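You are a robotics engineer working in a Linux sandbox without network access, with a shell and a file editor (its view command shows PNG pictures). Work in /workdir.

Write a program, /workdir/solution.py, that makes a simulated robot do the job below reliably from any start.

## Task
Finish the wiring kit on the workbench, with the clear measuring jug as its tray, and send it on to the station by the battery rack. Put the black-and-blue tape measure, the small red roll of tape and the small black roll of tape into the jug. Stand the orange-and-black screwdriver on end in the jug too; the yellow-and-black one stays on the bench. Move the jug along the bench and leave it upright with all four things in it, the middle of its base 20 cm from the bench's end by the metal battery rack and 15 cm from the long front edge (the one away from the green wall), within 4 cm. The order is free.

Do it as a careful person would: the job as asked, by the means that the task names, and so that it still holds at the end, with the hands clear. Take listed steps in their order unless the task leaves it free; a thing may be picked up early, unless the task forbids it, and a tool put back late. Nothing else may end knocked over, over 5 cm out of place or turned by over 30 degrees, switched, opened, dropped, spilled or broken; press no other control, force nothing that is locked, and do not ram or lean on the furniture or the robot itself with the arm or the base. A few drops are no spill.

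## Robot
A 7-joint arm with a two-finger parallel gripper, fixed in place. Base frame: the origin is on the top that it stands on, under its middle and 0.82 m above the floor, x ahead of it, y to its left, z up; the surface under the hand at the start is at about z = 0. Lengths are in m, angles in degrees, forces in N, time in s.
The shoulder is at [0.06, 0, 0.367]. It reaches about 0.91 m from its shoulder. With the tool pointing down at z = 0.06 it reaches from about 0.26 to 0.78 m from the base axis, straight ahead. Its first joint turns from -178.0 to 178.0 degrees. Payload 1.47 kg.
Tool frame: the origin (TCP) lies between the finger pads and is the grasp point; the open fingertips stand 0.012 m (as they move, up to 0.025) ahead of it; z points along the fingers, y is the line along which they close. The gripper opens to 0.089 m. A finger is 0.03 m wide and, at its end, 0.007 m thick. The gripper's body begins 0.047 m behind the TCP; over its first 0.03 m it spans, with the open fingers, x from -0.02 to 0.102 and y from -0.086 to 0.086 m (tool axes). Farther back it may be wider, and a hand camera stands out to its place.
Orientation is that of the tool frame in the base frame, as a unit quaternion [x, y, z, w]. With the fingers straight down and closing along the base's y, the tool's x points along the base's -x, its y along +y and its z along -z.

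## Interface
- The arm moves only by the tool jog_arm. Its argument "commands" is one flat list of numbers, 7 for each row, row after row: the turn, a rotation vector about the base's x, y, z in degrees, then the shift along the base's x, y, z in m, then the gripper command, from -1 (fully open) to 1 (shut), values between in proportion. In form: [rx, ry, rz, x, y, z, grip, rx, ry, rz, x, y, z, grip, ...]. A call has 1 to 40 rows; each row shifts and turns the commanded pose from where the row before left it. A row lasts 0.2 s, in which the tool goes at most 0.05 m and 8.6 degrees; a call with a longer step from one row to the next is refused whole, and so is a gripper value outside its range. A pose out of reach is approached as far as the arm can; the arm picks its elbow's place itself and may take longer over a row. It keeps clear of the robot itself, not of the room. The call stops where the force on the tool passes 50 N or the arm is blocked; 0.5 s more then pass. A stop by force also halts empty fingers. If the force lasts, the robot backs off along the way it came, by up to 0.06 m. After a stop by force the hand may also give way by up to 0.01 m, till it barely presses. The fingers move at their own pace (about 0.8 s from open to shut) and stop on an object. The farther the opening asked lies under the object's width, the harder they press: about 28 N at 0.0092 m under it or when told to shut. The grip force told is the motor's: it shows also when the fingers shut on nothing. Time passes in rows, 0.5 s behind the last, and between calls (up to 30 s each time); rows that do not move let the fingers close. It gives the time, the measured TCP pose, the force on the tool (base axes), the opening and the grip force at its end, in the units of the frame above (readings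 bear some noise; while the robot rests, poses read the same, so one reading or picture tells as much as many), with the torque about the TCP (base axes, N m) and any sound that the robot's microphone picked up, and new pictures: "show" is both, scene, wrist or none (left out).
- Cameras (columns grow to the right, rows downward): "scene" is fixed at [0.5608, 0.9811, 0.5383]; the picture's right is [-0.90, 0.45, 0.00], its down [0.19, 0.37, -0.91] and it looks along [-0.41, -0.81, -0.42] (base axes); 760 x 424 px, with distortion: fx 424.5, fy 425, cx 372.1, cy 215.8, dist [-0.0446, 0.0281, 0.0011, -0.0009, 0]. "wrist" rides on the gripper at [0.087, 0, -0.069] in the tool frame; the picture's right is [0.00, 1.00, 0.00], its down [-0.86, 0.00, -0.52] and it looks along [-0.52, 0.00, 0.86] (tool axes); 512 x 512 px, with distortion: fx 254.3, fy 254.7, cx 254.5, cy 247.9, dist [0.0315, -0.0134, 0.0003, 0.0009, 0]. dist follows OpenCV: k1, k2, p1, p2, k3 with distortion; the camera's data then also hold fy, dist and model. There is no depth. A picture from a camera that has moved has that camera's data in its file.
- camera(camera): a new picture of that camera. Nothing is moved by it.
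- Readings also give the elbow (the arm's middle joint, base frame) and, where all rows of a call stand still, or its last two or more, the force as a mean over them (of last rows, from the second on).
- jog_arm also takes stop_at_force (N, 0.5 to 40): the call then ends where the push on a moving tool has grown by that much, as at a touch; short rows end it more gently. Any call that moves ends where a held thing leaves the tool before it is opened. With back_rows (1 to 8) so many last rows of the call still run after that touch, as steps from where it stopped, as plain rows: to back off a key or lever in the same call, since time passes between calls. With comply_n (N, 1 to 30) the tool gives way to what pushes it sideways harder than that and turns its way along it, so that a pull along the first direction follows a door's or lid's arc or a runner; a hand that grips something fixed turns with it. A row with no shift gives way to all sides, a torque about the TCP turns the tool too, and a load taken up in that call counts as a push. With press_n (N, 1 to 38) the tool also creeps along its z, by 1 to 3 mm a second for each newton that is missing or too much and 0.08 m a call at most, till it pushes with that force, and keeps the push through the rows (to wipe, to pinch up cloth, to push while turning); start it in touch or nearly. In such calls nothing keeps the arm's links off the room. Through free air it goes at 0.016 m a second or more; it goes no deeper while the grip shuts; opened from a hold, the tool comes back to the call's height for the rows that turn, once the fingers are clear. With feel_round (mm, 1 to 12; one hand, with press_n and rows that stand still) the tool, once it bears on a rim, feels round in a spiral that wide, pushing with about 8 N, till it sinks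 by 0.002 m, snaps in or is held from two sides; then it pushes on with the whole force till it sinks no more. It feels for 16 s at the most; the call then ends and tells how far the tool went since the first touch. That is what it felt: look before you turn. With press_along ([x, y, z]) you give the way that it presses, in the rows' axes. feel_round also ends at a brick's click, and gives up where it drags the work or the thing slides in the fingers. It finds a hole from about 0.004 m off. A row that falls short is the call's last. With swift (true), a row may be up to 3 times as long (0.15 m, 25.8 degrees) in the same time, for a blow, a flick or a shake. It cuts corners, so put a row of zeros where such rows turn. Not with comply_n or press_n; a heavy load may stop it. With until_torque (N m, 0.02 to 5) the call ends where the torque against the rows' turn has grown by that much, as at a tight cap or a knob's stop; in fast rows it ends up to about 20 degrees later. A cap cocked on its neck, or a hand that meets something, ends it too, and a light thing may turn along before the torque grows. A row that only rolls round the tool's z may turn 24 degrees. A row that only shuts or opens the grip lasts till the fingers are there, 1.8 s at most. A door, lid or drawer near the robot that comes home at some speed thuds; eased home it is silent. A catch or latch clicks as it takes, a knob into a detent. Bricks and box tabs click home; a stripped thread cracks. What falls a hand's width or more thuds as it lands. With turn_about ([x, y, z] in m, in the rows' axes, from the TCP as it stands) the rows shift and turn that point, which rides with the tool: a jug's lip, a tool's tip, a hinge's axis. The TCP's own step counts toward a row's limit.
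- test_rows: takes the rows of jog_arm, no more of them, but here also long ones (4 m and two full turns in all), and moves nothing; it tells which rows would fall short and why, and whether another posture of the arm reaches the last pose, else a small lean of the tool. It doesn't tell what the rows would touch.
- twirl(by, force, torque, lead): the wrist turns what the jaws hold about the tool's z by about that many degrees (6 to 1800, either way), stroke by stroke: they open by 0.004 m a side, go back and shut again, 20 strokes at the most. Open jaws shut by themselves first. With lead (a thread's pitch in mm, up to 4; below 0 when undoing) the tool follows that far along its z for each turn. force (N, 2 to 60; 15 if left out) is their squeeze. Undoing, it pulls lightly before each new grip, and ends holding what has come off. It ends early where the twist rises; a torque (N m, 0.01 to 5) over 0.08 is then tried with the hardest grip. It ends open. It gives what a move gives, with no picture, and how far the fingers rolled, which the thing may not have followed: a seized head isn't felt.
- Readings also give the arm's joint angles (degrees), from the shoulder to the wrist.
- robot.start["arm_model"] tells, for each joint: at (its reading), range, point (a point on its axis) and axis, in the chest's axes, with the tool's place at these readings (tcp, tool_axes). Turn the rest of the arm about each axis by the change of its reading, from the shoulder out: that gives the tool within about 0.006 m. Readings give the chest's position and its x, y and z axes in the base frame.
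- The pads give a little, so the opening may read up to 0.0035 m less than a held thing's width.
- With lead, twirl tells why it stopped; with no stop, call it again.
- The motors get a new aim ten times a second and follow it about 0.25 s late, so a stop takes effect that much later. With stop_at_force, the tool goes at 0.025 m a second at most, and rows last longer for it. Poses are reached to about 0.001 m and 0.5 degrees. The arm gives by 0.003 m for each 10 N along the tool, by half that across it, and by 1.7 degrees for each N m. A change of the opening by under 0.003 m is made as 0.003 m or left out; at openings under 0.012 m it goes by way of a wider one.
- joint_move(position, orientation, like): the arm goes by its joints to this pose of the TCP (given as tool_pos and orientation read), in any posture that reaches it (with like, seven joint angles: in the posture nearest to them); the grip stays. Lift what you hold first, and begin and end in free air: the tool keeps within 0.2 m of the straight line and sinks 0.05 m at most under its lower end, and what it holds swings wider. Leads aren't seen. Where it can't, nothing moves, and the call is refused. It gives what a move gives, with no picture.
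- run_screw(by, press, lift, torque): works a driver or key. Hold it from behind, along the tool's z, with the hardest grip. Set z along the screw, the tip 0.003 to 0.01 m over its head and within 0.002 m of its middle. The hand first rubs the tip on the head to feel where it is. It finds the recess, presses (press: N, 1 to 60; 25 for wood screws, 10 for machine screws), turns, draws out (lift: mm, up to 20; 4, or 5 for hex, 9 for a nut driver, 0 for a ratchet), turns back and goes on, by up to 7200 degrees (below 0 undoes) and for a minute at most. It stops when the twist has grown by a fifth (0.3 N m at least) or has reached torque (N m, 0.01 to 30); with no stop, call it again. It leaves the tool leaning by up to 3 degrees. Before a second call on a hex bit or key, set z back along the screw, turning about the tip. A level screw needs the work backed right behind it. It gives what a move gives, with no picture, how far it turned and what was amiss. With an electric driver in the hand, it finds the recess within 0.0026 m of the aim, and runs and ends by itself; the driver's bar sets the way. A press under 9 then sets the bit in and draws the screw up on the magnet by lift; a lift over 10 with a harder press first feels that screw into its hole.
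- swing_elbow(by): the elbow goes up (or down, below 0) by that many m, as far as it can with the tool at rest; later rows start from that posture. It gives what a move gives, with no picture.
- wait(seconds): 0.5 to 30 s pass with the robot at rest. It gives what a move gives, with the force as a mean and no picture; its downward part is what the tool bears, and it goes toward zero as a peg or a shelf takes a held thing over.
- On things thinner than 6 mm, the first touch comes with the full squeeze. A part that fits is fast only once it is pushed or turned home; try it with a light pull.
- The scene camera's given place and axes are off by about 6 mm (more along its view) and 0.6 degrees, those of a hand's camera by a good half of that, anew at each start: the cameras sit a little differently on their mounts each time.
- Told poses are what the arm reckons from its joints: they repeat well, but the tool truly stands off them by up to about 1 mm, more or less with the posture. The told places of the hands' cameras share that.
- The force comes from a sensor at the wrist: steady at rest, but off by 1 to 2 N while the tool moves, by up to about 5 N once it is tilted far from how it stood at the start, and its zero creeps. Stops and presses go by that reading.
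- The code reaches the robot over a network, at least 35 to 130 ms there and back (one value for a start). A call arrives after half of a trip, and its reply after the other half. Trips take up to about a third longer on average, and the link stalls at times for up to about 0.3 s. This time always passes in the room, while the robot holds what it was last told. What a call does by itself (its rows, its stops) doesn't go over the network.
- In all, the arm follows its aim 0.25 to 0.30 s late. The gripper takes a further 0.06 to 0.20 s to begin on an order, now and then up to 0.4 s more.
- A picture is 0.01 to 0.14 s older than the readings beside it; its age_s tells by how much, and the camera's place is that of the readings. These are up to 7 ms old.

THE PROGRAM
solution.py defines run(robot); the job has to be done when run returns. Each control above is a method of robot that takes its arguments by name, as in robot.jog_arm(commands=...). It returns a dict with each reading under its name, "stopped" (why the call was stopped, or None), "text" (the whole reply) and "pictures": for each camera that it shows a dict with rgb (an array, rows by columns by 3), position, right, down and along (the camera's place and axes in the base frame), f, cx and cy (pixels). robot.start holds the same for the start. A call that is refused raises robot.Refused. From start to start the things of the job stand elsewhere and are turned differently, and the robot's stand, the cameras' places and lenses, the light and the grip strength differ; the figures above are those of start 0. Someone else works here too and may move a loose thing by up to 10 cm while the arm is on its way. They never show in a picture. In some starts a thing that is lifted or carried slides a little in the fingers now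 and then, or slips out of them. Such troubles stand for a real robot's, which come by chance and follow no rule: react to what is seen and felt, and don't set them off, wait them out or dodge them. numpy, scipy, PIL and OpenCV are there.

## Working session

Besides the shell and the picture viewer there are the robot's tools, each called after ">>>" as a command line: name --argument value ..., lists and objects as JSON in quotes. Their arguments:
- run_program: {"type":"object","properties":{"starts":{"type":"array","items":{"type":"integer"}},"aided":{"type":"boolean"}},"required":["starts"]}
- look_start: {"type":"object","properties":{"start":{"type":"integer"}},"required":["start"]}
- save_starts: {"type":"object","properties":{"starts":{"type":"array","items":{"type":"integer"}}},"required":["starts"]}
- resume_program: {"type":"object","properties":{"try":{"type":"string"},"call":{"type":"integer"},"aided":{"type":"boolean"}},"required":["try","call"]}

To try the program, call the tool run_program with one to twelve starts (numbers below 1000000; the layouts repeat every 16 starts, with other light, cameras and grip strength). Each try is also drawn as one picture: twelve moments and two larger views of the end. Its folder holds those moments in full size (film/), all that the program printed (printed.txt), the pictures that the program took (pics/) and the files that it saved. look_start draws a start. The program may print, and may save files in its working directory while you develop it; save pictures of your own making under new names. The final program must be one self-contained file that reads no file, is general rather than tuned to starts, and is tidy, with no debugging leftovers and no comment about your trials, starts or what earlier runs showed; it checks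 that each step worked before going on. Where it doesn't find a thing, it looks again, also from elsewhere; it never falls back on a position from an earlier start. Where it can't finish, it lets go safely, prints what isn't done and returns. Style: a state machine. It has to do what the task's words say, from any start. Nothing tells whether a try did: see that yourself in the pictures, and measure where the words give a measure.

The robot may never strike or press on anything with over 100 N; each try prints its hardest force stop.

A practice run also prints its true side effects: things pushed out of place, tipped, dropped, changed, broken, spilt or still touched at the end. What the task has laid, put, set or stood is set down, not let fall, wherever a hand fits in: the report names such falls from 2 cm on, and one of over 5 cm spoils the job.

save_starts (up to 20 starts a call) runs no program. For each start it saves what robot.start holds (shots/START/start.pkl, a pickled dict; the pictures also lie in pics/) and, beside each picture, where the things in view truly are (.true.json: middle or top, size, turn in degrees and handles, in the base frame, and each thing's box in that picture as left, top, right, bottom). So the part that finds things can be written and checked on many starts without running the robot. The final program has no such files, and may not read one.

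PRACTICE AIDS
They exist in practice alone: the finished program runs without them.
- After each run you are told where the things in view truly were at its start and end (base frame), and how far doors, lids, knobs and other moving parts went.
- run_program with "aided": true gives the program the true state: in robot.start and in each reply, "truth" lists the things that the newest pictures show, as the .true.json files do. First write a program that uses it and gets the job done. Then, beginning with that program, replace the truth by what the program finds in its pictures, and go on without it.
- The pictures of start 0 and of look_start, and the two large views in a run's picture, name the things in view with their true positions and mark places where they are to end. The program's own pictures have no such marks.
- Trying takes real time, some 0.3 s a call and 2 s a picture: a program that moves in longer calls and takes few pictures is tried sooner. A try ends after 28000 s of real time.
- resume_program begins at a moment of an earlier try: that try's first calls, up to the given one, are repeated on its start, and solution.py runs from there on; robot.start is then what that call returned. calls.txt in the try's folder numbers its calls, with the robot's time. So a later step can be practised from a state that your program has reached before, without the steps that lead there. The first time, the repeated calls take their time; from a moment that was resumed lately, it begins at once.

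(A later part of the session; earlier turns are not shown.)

View /workdir/v/a.png

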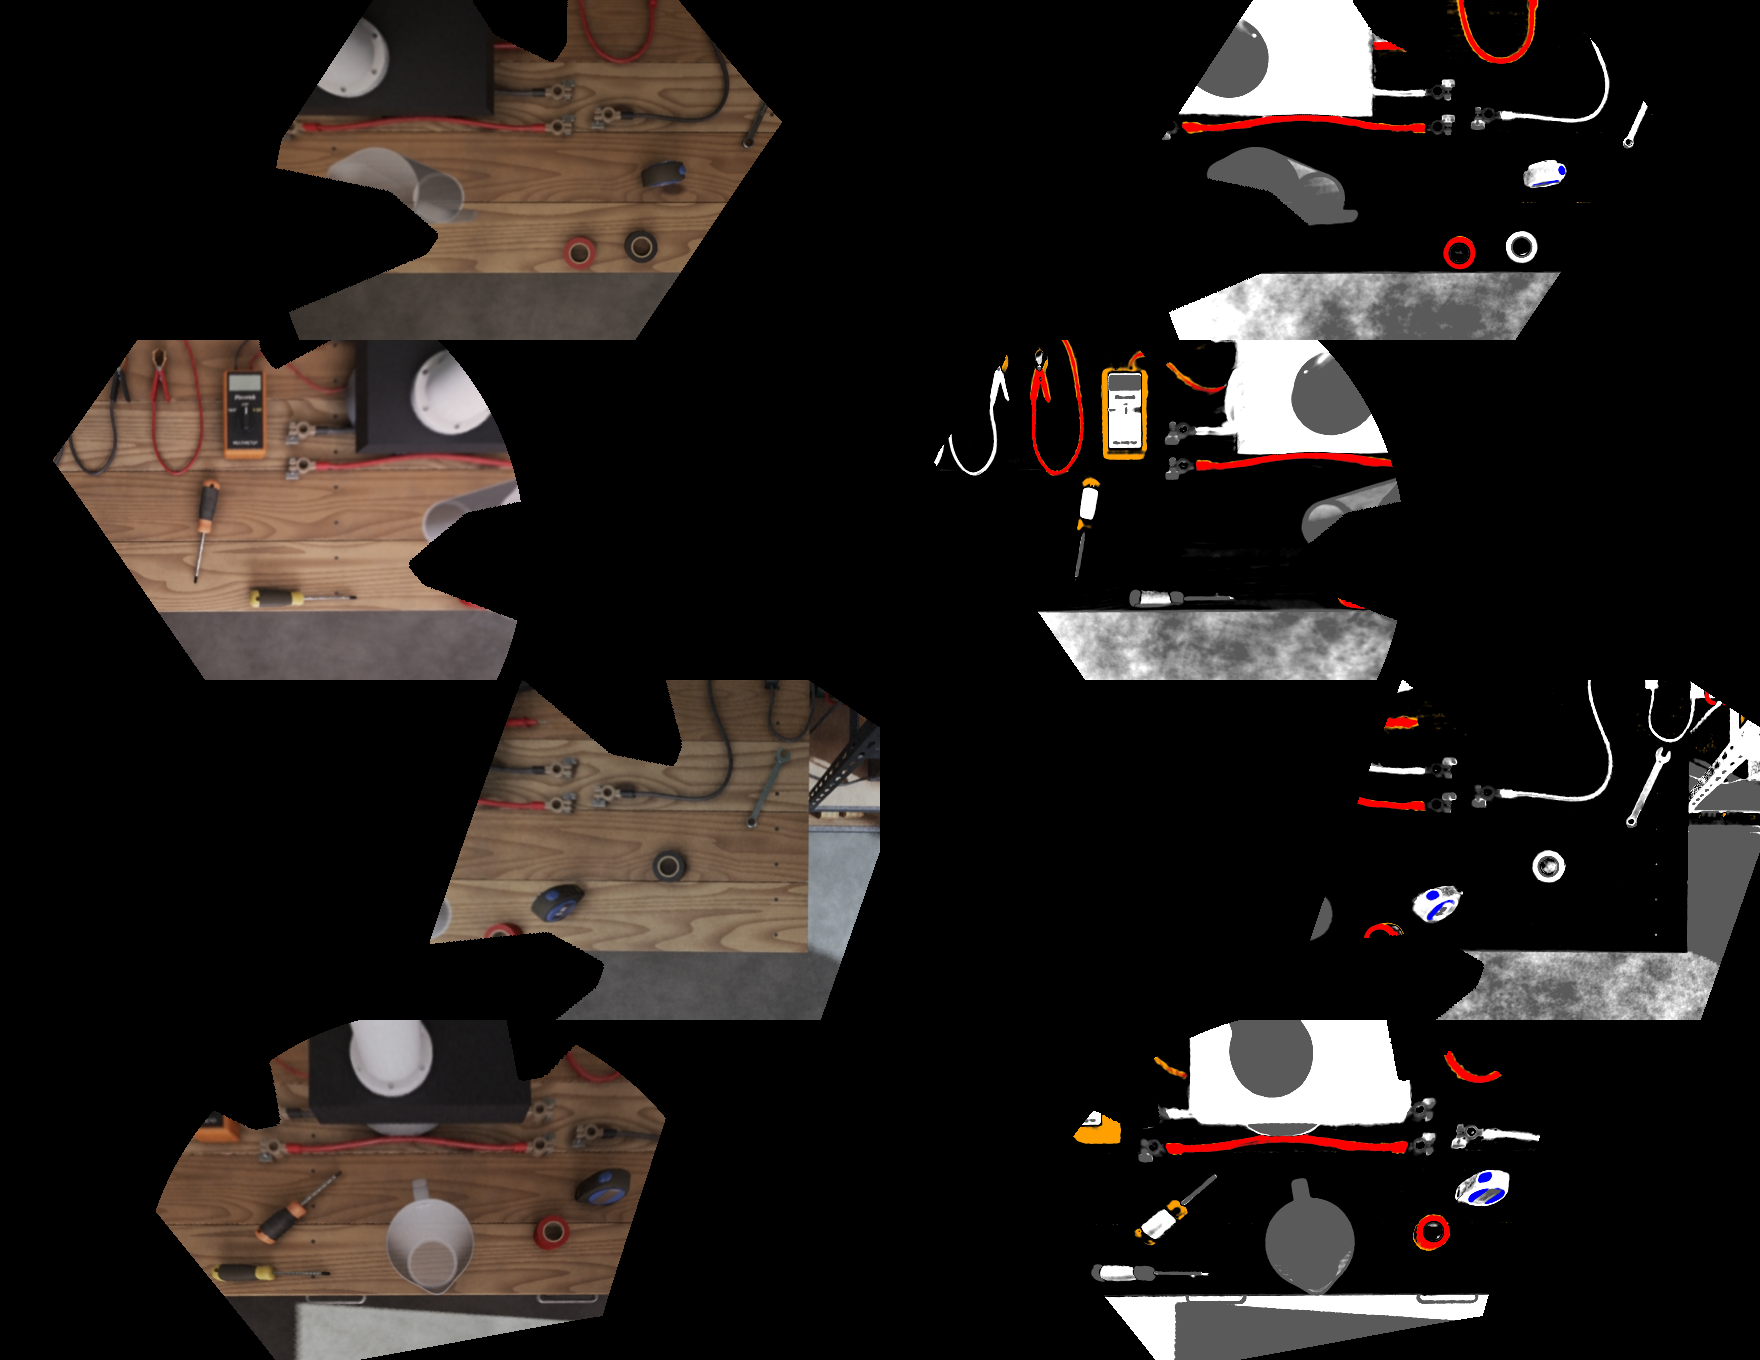

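```bash
cd /workdir; cat dev/build.sh; cat dev/p1_base.py; cat dev/p2_arm.py
```

```text
#!/bin/bash
cd /workdir/dev
case $1 in
 stub) cat p1_base.py p2_arm.py stub_eyes.py p4_job.py hooks.py > ../solution.py;;
 dev) cat p1_base.py p2_arm.py p3_eyes.py p4_job.py hooks.py > ../solution.py;;
 final) cat p1_base.py p2_arm.py p3_eyes.py p4_job.py > ../solution.py;;
esac
cd ..; python -c "import ast;ast.parse(open('solution.py').read())" && wc -l solution.py
"""Packs the wiring kit into the measuring jug and takes the jug to the battery rack's end.

A pose is [x, y, z, yaw, pitch, roll]: at pitch = roll = 0 the fingers point straight down and
the tool's x (the camera's side) points along yaw; pitch swings the fingers toward that side,
and roll to the left of it.
"""
from collections import Counter
from dataclasses import dataclass, replace
from itertools import product

import cv2
import numpy as np
from scipy import ndimage, optimize
from scipy.spatial.transform import Rotation

# The task's measures.
FROM_END, FROM_FRONT = 0.20, 0.15

# The robot.
SHOULDER = np.array([0.06, 0.0, 0.367])
PLATE = np.array([[-0.17, -0.14, 0.05], [0.14, 0.22, 0.10]])
COLUMN_RADIUS = 0.065
FULL_GAP = 0.089
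FINGERS_DOWN = Rotation.from_euler("X", 180, degrees=True)
SAFE_HEIGHT = 0.27

# The things.
JUG_HEIGHT, JUG_RIM, JUG_BASE, JUG_FLOOR = 0.145, 0.060, 0.051, 0.004
JUG_SPOUT, JUG_HANDLE = 0.072, 0.101
ROLL_RADIUS, ROLL_HEIGHT = 0.031, 0.019
MEASURE_SIZE = (0.072, 0.032, 0.067)
DRIVER_LENGTH, DRIVER_RADIUS = 0.204, 0.016
JUG, RED, BLACK, MEASURE, DRIVER = "jug", "red roll", "black roll", "tape measure", "screwdriver"


@dataclass
class Thing:
    """Where a thing is: yaw points along the jug's handle or to the screwdriver's tip."""
    kind: str
    xy: np.ndarray
    yaw: float = 0.0
    flat: bool = True
    score: float = 0.0


class Setback(Exception):
    """A step didn't work out; the state machine takes stock and tries again."""


class Blocked(Setback):
    """There is no way to do a step as things stand."""


# ---------------------------------------------------------------- geometry

def wrap(angle):
    return (np.asarray(angle) + 180.0) % 360.0 - 180.0


def heading(angle):
    return np.stack([np.cos(np.radians(angle)), np.sin(np.radians(angle))], -1)


def bearing(vector):
    vector = np.asarray(vector)
    return np.degrees(np.arctan2(vector[..., 1], vector[..., 0]))


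def norm(vector):
    return np.linalg.norm(vector, axis=-1)


def pose_at(xy, z, yaw, pitch=0.0, roll=0.0):
    return np.array([xy[0], xy[1], z, yaw, pitch, roll], float)


def at_height(pose, z):
    return np.r_[pose[:2], z, pose[3:]]


def rotation(poses):
    angles = np.asarray(poses)[..., [3, 5, 4]] * [1, 1, -1]
    return Rotation.from_euler("ZXY", angles, degrees=True) * FINGERS_DOWN


def to_base(poses, points):
    """Points given in the tool frame, at one pose or many."""
    poses = np.asarray(poses)
    return points @ np.swapaxes(rotation(poses).as_matrix(), -1, -2) + poses[..., None, :3]


def to_tool(pose, points):
    return (points - pose[:3]) @ rotation(pose).as_matrix()


def placed(points, xy, yaw):
    """Points given in a thing's own frame, in the base frame."""
    c, s = heading(yaw)
    return points @ np.array([[c, s, 0], [-s, c, 0], [0, 0, 1]]) + [xy[0], xy[1], 0]


def unplaced(points, xy, yaw):
    return placed(points - [xy[0], xy[1], 0], (0, 0), -yaw)


def circle(radius, z, count=24):
    return np.c_[radius * heading(np.arange(count) * 360 / count), np.full(count, z)]


def lattice(low, high, counts):
    return np.array(list(product(*map(np.linspace, low, high, counts))))


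def azimuth(pose):
    return bearing(np.asarray(pose)[..., :2] - SHOULDER[:2])


def unwound(pose):
    """The same pose, with the yaw that the wrist gets to without passing its stop."""
    return np.r_[pose[:3], azimuth(pose) + wrap(pose[3] - azimuth(pose)), pose[4:]]


def densify(way, step, turn):
    poses = [way[0]]
    for a, b in zip(way, way[1:]):
        count = int(np.ceil(max(norm(b[:3] - a[:3]) / step, np.abs(b[3:] - a[3:]).sum() / turn)))
        poses += list(np.linspace(a, b, count + 1)[1:])
    return np.array(poses)


def fingertip(gap):
    """How far the fingertips stand ahead of the TCP; they swing on 55 mm links."""
    return np.sqrt(0.055 ** 2 - (0.0355 - (FULL_GAP - gap) / 2) ** 2) - 0.030


def finger_points(gap):
    """Points on the finger and its knuckle on the tool's +y side."""
    inner, tip = gap / 2, fingertip(gap)
    outline = ((0.0, 0.007), (0.012, 0.011), (0.025, 0.012), (0.038, 0.018), (0.048, 0.026),
               (0.058, 0.035), (0.070, 0.047), (0.085, 0.040))
    return np.array([[x, y, tip - back] for back, thick in outline
                     for x in (-0.015, 0, 0.015) for y in (inner, inner + thick)])


def hand_points(gap):
    """Points on the whole hand and the wrist, in the tool frame."""
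    finger = finger_points(gap)
    body = [lattice((-x, -0.05, z), (x, 0.05, z), (3, 7, 1))
            for x, z in ((0.02, -0.047), (0.027, -0.07), (0.036, -0.10), (0.038, -0.13))]
    wrist = [circle(0.042, z, 10) for z in np.arange(-0.16, -0.3, -0.03)]
    camera = lattice((0.074, -0.014, -0.10), (0.110, 0.014, -0.060), (3, 2, 3))
    strut = np.linspace((0.08, 0, -0.09), (0.04, 0, -0.125), 4)
    return np.vstack([finger, finger * [1, -1, 1], *body, *wrist, camera, strut])


def box_distance(points, low, high):
    out = np.maximum(np.subtract(low, points), np.subtract(points, high))
    return norm(np.maximum(out, 0)) + np.minimum(out.max(-1), 0)


def extent(thing):
    """Length, width and height of a roll or the tape measure, as it rests."""
    if thing.kind == MEASURE:
        length, thick, height = MEASURE_SIZE
    else:
        length, thick, height = 2 * ROLL_RADIUS, ROLL_HEIGHT, 2 * ROLL_RADIUS
    return (length, height, thick) if thing.flat else (length, thick, height)


def jug_radius(z):
    return JUG_BASE + (JUG_RIM - JUG_BASE) * np.clip(z / JUG_HEIGHT, 0, 1)


def distance_to(thing, points):
    """Distance of points from a thing; the jug is hollow."""
    p = unplaced(points, thing.xy, thing.yaw)
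    radius, z = norm(p[..., :2]), p[..., 2]
    if thing.kind == JUG:
        wall = np.hypot(radius - jug_radius(z) + 0.001, np.maximum(z - JUG_HEIGHT, 0)) - 0.001
        handle = box_distance(p, (JUG_RIM, -0.011, 0.03), (JUG_HANDLE, 0.011, 0.138))
        spout = box_distance(p, (-JUG_SPOUT, -0.015, 0.115), (-JUG_RIM, 0.015, JUG_HEIGHT))
        return np.minimum(wall, np.minimum(handle, spout))
    if thing.kind == DRIVER and not thing.flat:
        return np.maximum(radius - 0.025, z - DRIVER_LENGTH - JUG_FLOOR)
    if thing.kind == DRIVER:
        half = DRIVER_LENGTH / 2
        return np.minimum(box_distance(p, (-half, -0.017, -1), (0, 0.017, 0.031)),
                          box_distance(p, (0, -0.004, -1), (half + 0.01, 0.004, 0.02)))
    length, width, height = extent(thing)
    return box_distance(p, (-length / 2, -width / 2, -1), (length / 2, width / 2, height))


def distance_to_stand(points):
    """Distance from the robot's own plate and column."""
    column = norm(points[..., :2] - SHOULDER[:2]) - COLUMN_RADIUS
    return np.minimum(box_distance(points, *PLATE), column)


def outline_points(thing):
    """Points on a thing as it rests, for keeping it clear of others while it is carried."""
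    if thing.kind == JUG:
        parts = [circle(jug_radius(z), z) for z in np.linspace(0, JUG_HEIGHT, 6)]
        own = np.vstack(parts + [np.linspace((JUG_HANDLE, 0, 0.03), (JUG_HANDLE, 0, 0.135), 5)])
    elif thing.kind == DRIVER:
        half = DRIVER_LENGTH / 2
        own = np.vstack([lattice((-half, -0.015, 0), (0, 0.015, 0.03), (6, 2, 2)),
                         np.linspace((0, 0, 0.015), (half, 0, 0.015), 8)])
    elif thing.kind != MEASURE and thing.flat:
        own = np.vstack([circle(ROLL_RADIUS, z, 12) for z in (0, ROLL_HEIGHT)])
    else:
        length, width, height = 0.9 * np.array(extent(thing))
        own = lattice((-length / 2, -width / 2, 0), (length / 2, width / 2, height), (3, 3, 3))
    return placed(own, thing.xy, thing.yaw)



# ---------------------------------------------------------------- the arm

class Arm:
    """Moves the tool along ways (lists of poses) and keeps the newest readings."""

    def __init__(self, robot):
        self.robot = robot
        self.reading = robot.start
        self.grip = -1.0

    @property
    def pose(self):
        turn = Rotation.from_quat(self.reading["orientation"]) * FINGERS_DOWN
        yaw, roll, pitch = turn.as_euler("ZXY", degrees=True)
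        place, joints = self.reading["tool_pos"], self.reading["joint angles"]
        twist = np.clip(joints[6] + joints[4] * np.cos(np.radians(joints[5])), -150, 150)
        guess = azimuth(place) - twist
        return np.r_[place, guess + wrap(yaw - guess), -pitch, roll]

    @property
    def gap(self):
        return self.reading["finger_gap"]

    def _rows(self, way, step, turn):
        poses = densify([self.pose, *way], step, turn)
        turns = (rotation(poses[1:]) * rotation(poses[:-1]).inv()).as_rotvec(degrees=True)
        return np.c_[turns, np.diff(poses[:, :3], axis=0), np.full(len(turns), self.grip)]

    def _jog(self, rows, **options):
        self.reading = self.robot.jog_arm(commands=np.ravel(rows).tolist(), **options)
        return self.reading["stopped"]

    def reaches(self, way):
        rows = self._rows(way, 0.3, 30.0)
        if len(rows) > 40:
            return False
        return "fall short" not in self.robot.test_rows(commands=rows.ravel().tolist())["text"]

    def follow(self, way, step=0.04, turn=7.5):
        rows = self._rows(way, step, turn)
        for first in range(0, len(rows), 40):
            if self._jog(rows[first:first + 40]):
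                raise Setback(f"the arm was stopped: {self.reading['stopped']}")
        if norm(self.pose[:3] - way[-1][:3]) > 0.008:
            raise Setback("the arm fell short")

    def rise(self):
        if self.pose[2] < SAFE_HEIGHT - 0.01:
            self.follow([at_height(self.pose, SAFE_HEIGHT)])

    def swing_to(self, pose):
        """Goes to a pose in free air by the joints, which also straightens the arm's posture."""
        self.rise()
        try:
            self.reading = self.robot.joint_move(
                position=pose[:3].tolist(), orientation=rotation(pose).as_quat().tolist(),
                like=plain_posture(pose))
        except self.robot.Refused:
            self.follow(route(self.pose, pose, SAFE_HEIGHT))
        if self.reading["stopped"]:
            raise Setback(f"the arm was stopped: {self.reading['stopped']}")

    def feel(self, goal, force):
        """Goes straight to goal, or to the first touch. Returns how much of the way is left."""
        step = max(0.005, norm(goal[:3] - self.pose[:3]) / 38)
        self._jog(self._rows([goal], step, 7.5), stop_at_force=force)
        return norm(self.pose[:3] - goal[:3])

    def set_gap(self, gap):
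        self.grip = float(np.clip(1 - 2 * gap / FULL_GAP, -1, 1))
        self._jog([0, 0, 0, 0, 0, 0, self.grip])

    def weight(self):
        """The downward force on the tool, at rest."""
        self.reading = self.robot.wait(seconds=0.6)
        return -self.reading["wrist_force"][2]

    def picture(self):
        return self.robot.camera(camera="wrist")["pictures"]["wrist"]


def plain_posture(pose):
    """Joint angles, elbow up, for a pose whose fingers lie in the arm's upright plane."""
    upper, fore = 0.2977, 0.3512
    c, s = heading(pose[4])
    out = norm(pose[:2] - SHOULDER[:2]) - 0.247 * s - 0.076 * c
    up = pose[2] - SHOULDER[2] + 0.247 * c - 0.076 * s
    span = np.clip(np.hypot(out, up), 0.1, 0.645)
    opening = np.arccos((upper ** 2 + span ** 2 - fore ** 2) / (2 * upper * span))
    bend = np.arccos((upper ** 2 + fore ** 2 - span ** 2) / (2 * upper * fore))
    shoulder, elbow = 79.8 - np.degrees(np.arctan2(up, out) + opening), 202.9 - np.degrees(bend)
    angles = [azimuth(pose), shoulder, 0, elbow, 0, 180 - shoulder - elbow - pose[4],
              azimuth(pose) - pose[3]]
    return [float(angle) for angle in angles]


def viewpoint(xy, z):
    """A pose at height z from which the hand's camera sees xy from above."""
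    distance, facing = norm(xy - SHOULDER[:2]), azimuth(xy)
    pitch = np.interp(distance, [0.20, 0.45, 0.71, 0.85], [-10, 15, 15, 28])
    out = np.clip(distance - 0.13, 0.32, 0.58) + 0.247 * np.sin(np.radians(pitch))
    return pose_at(SHOULDER[:2] + out * heading(facing), z, facing, pitch)


def route(start, goal, height):
    """Up to height, across (round the robot's column) and down to goal."""
    way = [at_height(start, max(start[2], height)), at_height(goal, max(goal[2], height))]
    a, b = way[0][:2] - SHOULDER[:2], way[1][:2] - SHOULDER[:2]
    share = np.clip(-a @ (b - a) / max((b - a) @ (b - a), 1e-9), 0, 1)
    nearest = a + share * (b - a)
    if norm(nearest) < min(0.24, norm(a) - 0.01, norm(b) - 0.01):
        via = way[0] + share * (way[1] - way[0])
        via[:2] = SHOULDER[:2] + 0.25 * heading(bearing(nearest) if nearest[0] > 0.05 else 0)
        way.insert(1, via)
    return way + [goal]


def strain(pose):
    """How awkward a pose is for the arm: 0 is easy, from about 3 on it is hardly reached."""
    flange = pose[:3] - 0.247 * rotation(pose).as_matrix()[:, 2] - SHOULDER
    span = np.hypot(norm(flange[:2]) - 0.076, flange[2])
    twist = abs(pose[3] - azimuth(pose))
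    return (max(0, 0.19 - span) / 0.025 + max(0, span - 0.60) / 0.02
            + max(0, twist - 120) / 25 + twist / 400)


def backed_off(pose, distance):
    return np.r_[to_base(pose, np.array([[0, 0, -distance]]))[0], pose[3:]]
```

```bash
cd /workdir; cat dev/p3_eyes.py; cat dev/stub_eyes.py; cat dev/hooks.py; cat dev/ld.py
```

```text
# ---------------------------------------------------------------- seeing

CELL = 0.002
GRID = np.stack(np.meshgrid(np.arange(-0.12, 0.56, CELL), np.arange(-0.80, 0.96, CELL),
                            indexing="ij"), -1)


def cell_of(xy):
    return (np.asarray(xy)[..., :2] - GRID[0, 0]) / CELL


def sample(image, rows_and_columns):
    return ndimage.map_coordinates(image, np.moveaxis(rows_and_columns, -1, 0), order=1,
                                   mode="nearest")


def ramp(value, start, end):
    return np.clip((value - start) / (end - start), 0, 1)


def beyond(points, corners):
    """How far 2-D points lie outside the convex outline of corners (below 0 inside)."""
    hull = cv2.convexHull(corners.astype(np.float32))[:, 0]
    edges = np.roll(hull, -1, 0) - hull
    normals = edges[:, ::-1] * [1, -1] / np.maximum(norm(edges), 1e-9)[:, None]
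    return (points @ normals.T - (hull * normals).sum(1)).max(-1)


def outline_mask(shape, corners, margin):
    """The convex outline of corners (rows and columns), grown by margin, as a picture."""
    mask = np.zeros(shape, np.uint8)
    hull = cv2.convexHull(np.clip(corners[:, ::-1], -5e3, 5e3).round().astype(np.int32))
    cv2.fillConvexPoly(mask, hull, 1)
    cv2.polylines(mask, [hull], True, 1, 2 * margin + 1)
    return mask > 0


def pixels_of(picture, rays):
    """Rows and columns at which the camera sees things that lie along rays from it."""
    depth = np.maximum(rays @ picture["along"], 1e-3)
    x, y = rays @ picture["right"] / depth, rays @ picture["down"] / depth
    k1, k2, p1, p2, k3 = picture["dist"]
    r2 = np.minimum(x * x + y * y, 2.5)
    scale = 1 + r2 * (k1 + r2 * (k2 + r2 * k3)) + 2 * np.clip(p1 * y + p2 * x, -0.01, 0.01)
    return np.stack([picture["cy"] + picture["fy"] * (y * scale + p1 * r2),
                     picture["cx"] + picture["f"] * (x * scale + p2 * r2)], -1)


def mount_error(pictures, pose, gap):
    """How far the camera sits off its told place (tool axes), from where it sees the fingertips.

    The pictures have different backgrounds, so only the fingers are dark in all of them.
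    """
    last = pictures[-1]
    bright = cv2.blur(np.max([picture["rgb"].mean(2) for picture in pictures], 0), (3, 3))
    tips = np.array([[0.0128, side * (gap / 2 + 0.0032), fingertip(gap)] for side in (-1, 1)])

    def expected(error):
        return pixels_of(last, to_base(pose, tips - error) - last["position"])

    found = []
    for row, column in expected(0).astype(int):
        top, left = row - 35, column - 45
        patch = bright[top:row + 45, left:column + 45]
        fingers = cv2.morphologyEx(np.uint8(patch < np.mean(np.percentile(patch, (8, 65)))),
                                   cv2.MORPH_OPEN, np.ones((5, 5)))
        labels, _ = ndimage.label(fingers)
        rows, columns = np.nonzero(labels == np.argmax(np.bincount(labels.flat, fingers.flat)))
        found.append([top + rows.min(), left + columns[rows < rows.min() + 6].mean()])
    fit = optimize.least_squares(lambda error: (expected(error) - found).ravel(), np.zeros(3),
                                 x_scale=0.001)
    return fit.x if norm(fit.x) < 0.02 and np.abs(fit.fun).max() < 3 else np.zeros(3)


class View:
    """A picture of the hand's camera, laid out on GRID as if all it shows were flat on the bench."""

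    def __init__(self, picture, pose, gap, load, mount):
        self.picture = picture
        self.eye = picture["position"] + rotation(pose).apply(mount)
        rgb = picture["rgb"].astype(np.float32)
        self.logs = np.log(cv2.GaussianBlur(rgb, (0, 0), max(0.6, 0.2 / self.eye[2])) + 4)
        finger = finger_points(gap)
        parts = [finger, finger * [1, -1, 1]] + ([load.points] if load else [])
        self.clear = np.zeros(rgb.shape[:2], np.float32)
        self.clear[2:-90, 2:-2] = 1
        for part in parts:
            self.clear[outline_mask(self.clear.shape, self.project(to_base(pose, part)), 4)] = 0
        logs, self.seen = self.plane(0.0)
        self.colours = colours_of(logs, self.seen)

    def project(self, points):
        return pixels_of(self.picture, points - self.eye)

    def shadow(self, points):
        """Where points appear on the bench's plane."""
        rays = points - self.eye
        return self.eye[:2] + rays[..., :2] * self.eye[2] / np.maximum(-rays[..., 2:], 0.005)

    def covered_by(self, points, margin=0):
        return outline_mask(GRID.shape[:2], cell_of(self.shadow(points)), margin)

    def plane(self, z):
        """The picture's colours on GRID at height z, and where they are really seen."""
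        rows, columns = np.moveaxis(self.project(np.dstack([GRID, 0 * GRID[..., 0] + z])), -1, 0)
        logs, clear = (cv2.remap(image, np.float32(columns), np.float32(rows), cv2.INTER_LINEAR)
                       for image in (self.logs, self.clear))
        steep = norm(GRID - self.eye[:2]) < 0.06 + 1.2 * (self.eye[2] - z)
        return logs, (clear > 0.99) & steep

    def shows(self, thing):
        """Whether the thing would be seen well if it were there."""
        return sample(self.seen * 1.0, cell_of(self.shadow(outline_points(thing)))).mean() > 0.75


def colours_of(logs, seen):
    """Maps (0 to 1) of the things' colours, judged against the wood to be free of the light."""
    red, green, blue = np.moveaxis(logs, -1, 0)
    tones = np.stack([red - green, green - blue, logs.mean(-1)], -1)
    wood = tones[seen & (tones[..., :2].min(-1) > 0.09) & (tones[..., 0] < 0.55)]
    if len(wood) < 200:
        wood = np.array([[0.28, 0.28, 4.6]])
    warmth = wood[:, 0] + wood[:, 1]
    wood = wood[(warmth >= np.percentile(warmth, 30)) & (warmth <= np.percentile(warmth, 90))]
    redder, yellower, lighter = np.moveaxis(tones - np.median(wood, 0), -1, 0)
    grey = ramp(redder + yellower, -0.14, -0.28)
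    maps = {
        "red": ramp(redder, 0.20, 0.42) * ramp(yellower, 0.02, -0.08),
        "orange": ramp(redder + yellower, 0.12, 0.26) * ramp(redder, 0.06, 0.14)
        * ramp(yellower, -0.10, -0.02) * ramp(lighter, -1.0, -0.6),
        "blue": ramp(yellower, -0.42, -0.58) * ramp(redder, -0.24, -0.34),
        "black": np.maximum(grey * ramp(lighter, -0.05, -0.3), ramp(lighter, -1.2, -1.5))}
    maps["case"] = np.maximum(maps["black"], maps["blue"])
    yellow = ramp(yellower - redder, 0.15, 0.3)
    maps["other"] = np.max([grey, yellow, *maps.values()], 0)
    return {name: np.float32(image * seen) for name, image in maps.items()}


# ---- rolls, tape measure and screwdriver: coloured solids are matched to the colour maps

def rod(start, end, radius):
    """A stretch of the lying screwdriver, measured from its tip."""
    ring = circle(radius, 0, 12)[:, [2, 0, 1]] + [0, 0, DRIVER_RADIUS - 0.0005]
    return np.vstack([ring + [DRIVER_LENGTH / 2 - place, 0, 0] for place in (start, end)])


def solids(thing):
    """The thing's convex parts as (colour, points, whether it is a hole), in the base frame."""
    length, width, height = extent(thing)
    if thing.kind == DRIVER:
        parts = [("orange", np.vstack([rod(0.182, 0.196, 0.016), rod(0.196, 0.204, 0.010)])),
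                 ("black", np.vstack([rod(0.122, 0.15, 0.012), rod(0.15, 0.180, 0.016)])),
                 ("orange", rod(0.102, 0.119, 0.012)), ("other", rod(0.0, 0.100, 0.003))]
        return [(colour, placed(points, thing.xy, thing.yaw), False) for colour, points in parts]
    colour = {RED: "red", BLACK: "black", MEASURE: "case"}[thing.kind]
    disc = circle(1.0, 0, 20)
    if thing.kind == MEASURE:
        disc = np.sign(disc) * np.abs(disc) ** 0.85
    if thing.flat:
        faces = [disc * [length / 2, width / 2, 0] + [0, 0, z] for z in (0, height)]
    else:
        faces = [disc[:, [0, 2, 1]] * [length / 2, 0, height / 2] + [0, y, height / 2]
                 for y in (-width / 2, width / 2)]
    parts = [(np.vstack(faces), False)]
    if thing.flat and thing.kind != MEASURE:
        parts.append((circle(0.0185, height), True))
    return [(colour, placed(points, thing.xy, thing.yaw), hole) for points, hole in parts]


def regions(thing, flatten, cells):
    """Yields (colour, mask over cells, weight): a colour counts for inside, against around."""
    parts = solids(thing)
    distances = np.array([beyond(cells, flatten(points)) for _, points, _ in parts])
    masks = ramp(distances, CELL / 2, -CELL / 2)
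    holes = np.array([is_hole for _, _, is_hole in parts])
    share = 1 / np.count_nonzero(~holes)
    for (colour, _, is_hole), mask, distance in zip(parts, masks, distances):
        if is_hole:
            yield colour, mask, -0.4
        else:
            yield colour, mask * (1 - masks[holes].sum(0)), share
            yield colour, (1 - masks.max(0)) * ramp(distance, 0.009, 0.005), -0.6 * share


def turns_of(thing):
    if thing.kind == DRIVER:
        return range(0, 360, 15)
    return (0,) if thing.flat else range(0, 180, 30)


def peaks(image, count, spacing):
    """Rows and columns of the highest local maxima."""
    tops = np.argwhere(image == ndimage.maximum_filter(image, spacing))
    return tops[np.argsort(-image[tuple(tops.T)])[:count]]


def candidates(view, model):
    """Rough places at which the view looks like the model seen from above."""
    cells = lattice((-0.108, -0.108), (0.108, 0.108), (55, 55)).reshape(55, 55, 2)
    small = {name: cv2.blur(image, (3, 3))[::2, ::2] for name, image in view.colours.items()}
    yaws, scores = turns_of(model), []
    for yaw in yaws:
        kernels = {}
        for colour, mask, weight in regions(replace(model, yaw=yaw), lambda p: p[:, :2], cells):
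            kernels[colour] = kernels.get(colour, 0) + weight * mask / mask.sum()
        scores.append(sum(cv2.filter2D(small[name], -1, kernel) for name, kernel in kernels.items()))
    best, middle = np.max(scores, 0), np.mean([points[:, 2].mean() for _, points, _ in solids(model)])
    if model.kind == MEASURE:
        best *= ramp(cv2.blur(small["blue"], (19, 19)), 0.0, 0.01)
    for row, column in peaks(best, 3, 11):
        if best[row, column] > 0.3:
            xy = view.eye[:2] + (GRID[2 * row, 2 * column] - view.eye[:2]) * (1 - middle / view.eye[2])
            yield replace(model, xy=xy, yaw=yaws[np.argmax([s[row, column] for s in scores])])


def refined(guess, score_of, turns):
    """The thing near guess that scores best."""
    def moved(step):
        return replace(guess, xy=guess.xy + 0.005 * step[:2], yaw=guess.yaw + 8 * step[2:].sum())

    size = 3 if turns else 2
    fit = optimize.minimize(lambda step: -score_of(moved(step)), np.zeros(size), method="Nelder-Mead",
                            options={"initial_simplex": np.vstack([np.zeros(size), np.eye(size)]),
                                     "xatol": 0.05, "fatol": 0.002, "maxfev": 120})
    return replace(moved(fit.x), score=-fit.fun)


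def fit_solid(view, guess):
    near = view.covered_by(np.vstack([points for _, points, _ in solids(guess)]), 14)
    cells, seen = GRID[near], view.seen[near]
    colours = {name: image[near] for name, image in view.colours.items()}
    if seen.sum() < 100:
        return replace(guess, score=0.0)

    def score_of(thing):
        return sum(weight * (mask @ colours[colour]) / max(mask @ seen, 0.5 * mask.sum(), 10)
                   for colour, mask, weight in regions(thing, view.shadow, cells))

    thing = refined(guess, score_of, len(turns_of(guess)) > 1)
    blue = view.colours["blue"][view.covered_by(solids(thing)[0][1])].mean()
    if thing.kind == MEASURE:
        thing.score *= ramp(blue, 0.0, 0.015)
    return thing


# ---- the jug: its rim, foot ring and handle are brighter than their sides in blue light

def rim_line():
    """Points along the jug's rim with its spout, and their outward directions."""
    angles = np.arange(0, 360, 6.0)
    off = np.abs(angles - 180)
    radius = np.interp(off, [0, 6, 12, 18, 24, 30, 40], [711, 696, 663, 633, 611, 597, 588]) / 1e4
    return np.c_[radius[:, None] * heading(angles), 0 * angles + JUG_HEIGHT], circle(1, 0, 60)


def jug_evidence(view, jug):
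    """How well the rim, the foot ring and the handle show, and how much of each is in view."""
    pixel = max(0.001, norm(np.r_[jug.xy, JUG_HEIGHT] - view.eye) / view.picture["f"])
    rim, outward = rim_line()
    foot, radial = circle(0.047, 0.003, 40), circle(1, 0, 40)
    arch = np.array([[r, 0, z] for r, z in ((0.066, 0.137), (0.073, 0.137), (0.080, 0.136),
                                            (0.087, 0.133), (0.093, 0.127), (0.098, 0.115))])
    aside = np.array([[0, 1, 0]])
    pairs = ((np.vstack([rim, rim]), np.vstack([outward, -outward]) * 2.6 * pixel),
             (np.vstack([foot, foot]), np.vstack([radial, -radial]) * 0.007),
             (np.vstack([arch + 0.007 * aside, arch - 0.007 * aside]),
              np.repeat([0.008, -0.008], len(arch))[:, None] * aside))
    evidence = []
    for points, offsets in pairs:
        pixels = view.project(placed(np.stack([points, points + offsets]), jug.xy, jug.yaw))
        on, off = sample(view.logs[..., 2], pixels)
        clear = sample(view.clear, pixels).min(0)
        evidence.append((np.mean(np.tanh((on - off) / 0.08) * clear), clear.mean()))
    return np.array(evidence).T


def jug_score(view, jug):
    shown, in_view = np.array([0.55, 0.3, 0.15]) @ jug_evidence(view, jug).T
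    return shown / max(in_view, 0.4)


def jug_candidates(view):
    offsets = lattice((-0.066, -0.066), (0.066, 0.066), (67, 67)).reshape(67, 67, 2)
    radius, total = norm(offsets), 0
    for z, edges in ((JUG_HEIGHT, ((0.061, -1.0), (0.056, 0.6))), (0.003, ((0.051, -0.5), (0.043, 0.5)))):
        logs, seen = view.plane(z)
        slopes = np.array(np.gradient(logs[..., 2])) * cv2.erode(np.uint8(seen), np.ones((3, 3)))
        slopes /= np.hypot(*slopes) + 0.02
        rings = sum(sign * ramp(np.abs(radius - r), 0.003, 0) / r for r, sign in edges) / 4700
        total += sum(cv2.filter2D(slopes[i], -1, rings * offsets[..., i] / (radius + 1e-9))
                     for i in (0, 1))
    total[box_distance(GRID, *PLATE[:, :2]) < 0.04] = 0
    return [Thing(JUG, GRID[row, column]) for row, column in peaks(total, 3, 9)]


def fit_jug(view, guess, known):
    """The handle keeps its known direction unless the view speaks against it."""
    def merit(yaw):
        same = known and norm(known.xy - guess.xy) < 0.015 and abs(wrap(yaw - known.yaw)) < 10
        return jug_score(view, replace(guess, yaw=yaw)) + 0.05 * bool(same)

    guess = replace(guess, yaw=max(range(0, 360, 8), key=merit))
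    return refined(guess, lambda jug: jug_score(view, jug), True)


def find(view, kind, known):
    """The thing as the view shows it, or None. It is first sought where it was known to be."""
    def fit(guess):
        return fit_jug(view, guess, known) if kind == JUG else fit_solid(view, guess)

    fits = [fit(known)] if known else []
    if not fits or fits[0].score < SURE[kind]:
        if kind == JUG:
            guesses = jug_candidates(view)
        else:
            rests = {MEASURE: (False, True)}.get(kind, (True,))
            guesses = [guess for flat in rests
                       for guess in candidates(view, Thing(kind, np.zeros(2), flat=flat))]
        fits += map(fit, guesses)
    best = max(fits, key=lambda thing: thing.score, default=None)
    return best if best and best.score > LEAST[kind] else None


SURE = {JUG: 0.5, RED: 0.7, BLACK: 0.7, MEASURE: 0.7, DRIVER: 0.6}
LEAST = {JUG: 0.0, RED: 0.0, BLACK: 0.0, MEASURE: 0.0, DRIVER: 0.0}


# ---- truth-based stand-ins
TRUTH = {'now': [], 'known': {}, 'goal': None}

def _proj(c, P):
    d=np.asarray(P,float)-c['position']; z=d@c['along']
    return np.stack([c['f']*(d@c['right'])/z+c['cx'], c['fy']*(d@c['down'])/z+c['cy']],-1)

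class View:
    def __init__(self, picture, pose, gap, load): self.c=picture
    def shows(self, thing):
        u,v=_proj(self.c,np.r_[thing.xy,0.01]); return 30<u<480 and 30<v<270

def find(view, kind, known):
    t=TRUTH['seen'].get(kind)
    if t is None: return None
    xy=np.array(t['centre'][:2]); flat=True
    if kind==JUG: xy=xy-0.0145*heading(t['yaw'])
    elif t['foot_top_z'][0]>0.002: return None
    if kind==MEASURE: flat=t['foot_top_z'][1]-t['foot_top_z'][0]<0.045
    if kind in (RED,BLACK): flat=t['tilt']<45 or t['tilt']>135
    return Thing(kind,xy,t['yaw'],flat)

def shows_in_jug(view, jug, kind):
    t=TRUTH['known'].get(kind); return kind!=JUG and norm(t['centre'][:2]-jug.xy)<0.05

def find_standing(view, jug):
    t=TRUTH['known'][DRIVER]
    if t['tilt']<40: return None
    h=np.array(t['handles'][0]); c=np.array(t['centre'])
    return Thing(DRIVER,(c+(h-c)*1.6)[:2],0,False)

def crowding_in(view, jug):
    k=TRUTH['known']
    def f(angle):
        p=np.r_[jug.xy+0.042*heading(angle),0.01]; d=[0.03]
        for kind in (RED,BLACK): d.append(norm(p[:2]-k[kind]['centre'][:2])-0.031)
        m=k[MEASURE]; d.append(distance_to(Thing(MEASURE,np.array(m['centre'][:2]),m['yaw'],m['foot_top_z'][1]-m['foot_top_z'][0]<0.045),p)-0.01)
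        return tight(min(d),0.015)
    return f

class Bench:
    def note(self, view, things): pass
    def find_corner(self): return True
    def goal(self): return TRUTH['goal']
    def room(self, points):
        t=TRUTH['known'].get('spare'); low=points[points[:,2]<0.035]
        if t is None or not len(low): return 1.0
        return distance_to(Thing(DRIVER,np.array(t['centre'][:2]),t['yaw']),low).min()
    def inboard(self, xy, margin): return np.minimum(xy,TRUTH['goal']+[0.15-margin,0.2-margin])


# ---- development hooks
import pickle, sys, time, builtins
if 'TRUTH' not in globals(): TRUTH = {'now': [], 'known': {}, 'goal': None}
_LOG=[]; _JOB=[]
def _log(*a): open('log.txt','a').write(' '.join(map(str,a))+'\n')
def print(*a): _log('PRINT',*a); builtins.print(*a)
def _take(rep):
    if 'truth' not in rep: return
    seen={}; known=TRUTH['known']; rolls=[]
    for t in rep['truth']:
        if t['name']=='workbench': TRUTH['goal']=np.array(t['top'][:2])+[0.27,0.75]
        k={'measuring jug':JUG,'tape measure':MEASURE,'cross screwdriver':DRIVER,'flat screwdriver':'spare'}.get(t['name'])
        if k: seen[k]=t
        if t['name']=='insulating tape': rolls.append(t)
    if len(rolls)==2: seen[RED],seen[BLACK]=rolls
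    elif len(rolls)==1 and RED in known:
        job=_JOB[0]; held=job.load and job.load.thing.kind; t=rolls[0]
        where={k:(job.arm.pose[:3] if k==held or (k==job.target and k not in job.world and k not in job.inside) else np.array(known[k]['centre'])) for k in (RED,BLACK)}
        seen[min(where,key=lambda k:norm(where[k]-t['centre']))]=t
    known.update(seen); TRUTH['seen']=seen; TRUTH['now']=rep['truth']
def _picture(self):
    rep=self.robot.camera(camera='wrist'); _take(rep); job=_JOB[0]
    c=dict(rep['pictures']['wrist']); names=[]; f=sys._getframe(1)
    while f and f.f_code.co_name!='run':
        if f.f_code.co_name not in ('look','_wrapped','_look'): names.append(f.f_code.co_name)
        f=f.f_back
    name=f"L{len(_LOG):02d}_{names[-1]}_{str(job.target).split()[0]}"
    cv2.imwrite(name+'.png', c.pop('rgb')[:,:,::-1])
    ld=job.load
    _LOG.append(dict(name=name,cam=c,truth=TRUTH['now'],seen=dict(TRUTH.get('seen',{})),known=dict(TRUTH['known']),goal=TRUTH['goal'],pose=self.pose,gap=self.gap,inside=set(job.inside),
        load=ld and dict(thing=dict(vars(ld.thing)),pose=ld.pose,width=ld.width,points=ld.points), world={k:dict(vars(v)) for k,v in job.world.items()}))
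    pickle.dump(_LOG,open('looks.pkl','wb'))
    return rep['pictures']['wrist']
Arm.picture=_picture
def _say(job):
    l=job.arm.reading
    return f"t{l['time_s']} {np.round(job.arm.pose,3)[:3].tolist()} {np.round(job.arm.pose[3:]).tolist()} gap {l['finger_gap']} Fz {l['wrist_force'][2]} J {np.round(l['joint angles']).astype(int).tolist()} elb {l['elbow'][2]:.2f}"
def _wrap(name):
    f=getattr(Job,name)
    def _wrapped(self,*a,**k):
        _log('>',name,self.target,_say(self)); return f(self,*a,**k)
    setattr(Job,name,_wrapped)
for _n in 'survey choose reach grip stow check_stowed park move_jug check_jug stand recover find_lost put_back finish let_go'.split():
    if hasattr(Job,_n): _wrap(_n)
_cheapest0=Job.cheapest
def _cheapest(self,options,points,what):
    options=sorted(options,key=lambda o:o[0]); t=time.process_time()
    try: r=_cheapest0(self,options,points,what)
    except Blocked: _log('  BLOCKED',what,len(options)); raise
    i=[o[1] is r[0] for o in options].index(True)
    _log('  plan',what,'#%d of %d cost %.2f'%(i,len(options),options[i][0]),'legs',len(r[0]),np.round(r[0][-1],3).tolist(),getattr(r[-1],'opening',''))
    return r
Job.cheapest=_cheapest
_feel0=Arm.feel
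def _feel(self,goal,force):
    r=_feel0(self,goal,force); _log('  feel left %.4f'%r,self.reading['stopped']); return r
Arm.feel=_feel
_look0=Job.look
def _look(self,*a,**k):
    t=time.process_time(); v=_look0(self,*a,**k); out=[]
    for kind,th in self.world.items():
        tr=TRUTH.get('seen',{}).get(kind); e=''
        if tr:
            xy=np.array(tr['centre'][:2])-(kind==JUG)*0.0145*heading(tr['yaw']); e=' e%.0f'%(1000*norm(xy-th.xy))
        out.append('%s(%.3f %.3f %.0f%s s%.2f%s)'%(kind[:3],*th.xy,wrap(th.yaw),'' if th.flat else ' up',th.score,e))
    _log('  look',_LOG[-1]['name'],'%.1fs'%(time.process_time()-t),*out); return v
Job.look=_look
_init0=Job.__init__
def _init(self,robot):
    _JOB[:]=[self]; _init0(self,robot); _take(robot.start)
Job.__init__=_init
import sys,pickle,glob,numpy as np,cv2,types,os
def lib(parts=('p1_base','p2_arm')):
    m=types.ModuleType('sol'); sys.modules['sol']=m
    exec(compile(''.join(open(f'/workdir/dev/{p}.py').read() for p in parts),'sol','exec'),m.__dict__); return m
def looks(d):
    L=pickle.load(open(f'{d}/looks.pkl','rb'))
    for l in L: l['path']=f"{d}/{l['name']}.png"; l['run']=os.path.basename(d)
    return L
def pic(l): return dict(l['cam'],rgb=cv2.imread(l['path'])[:,:,::-1].copy())
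def eyes(): return lib(('p1_base','p2_arm','p3_eyes'))
def runs(*pats): return [r for p in pats for r in sorted(glob.glob('/workdir/runs/'+p))]
def mount(S,L): return S.mount_error([pic(l) for l in L[:4]],L[3]['pose'],L[3]['gap'])
def view(S,l,m):
    ld=l['load'] and types.SimpleNamespace(points=l['load']['points'])
    return S.View(pic(l),l['pose'],l['gap'],ld,m)
def true_thing(S,kind,t):
    xy=np.array(t['centre'][:2]); flat=True
    if kind==S.JUG: xy=xy-0.0145*S.heading(t['yaw'])
    if kind==S.MEASURE: flat=t['foot_top_z'][1]-t['foot_top_z'][0]<0.045
    if kind in (S.RED,S.BLACK): flat=t['tilt']<45 or t['tilt']>135
    return S.Thing(kind,xy,t['yaw'],flat)
```

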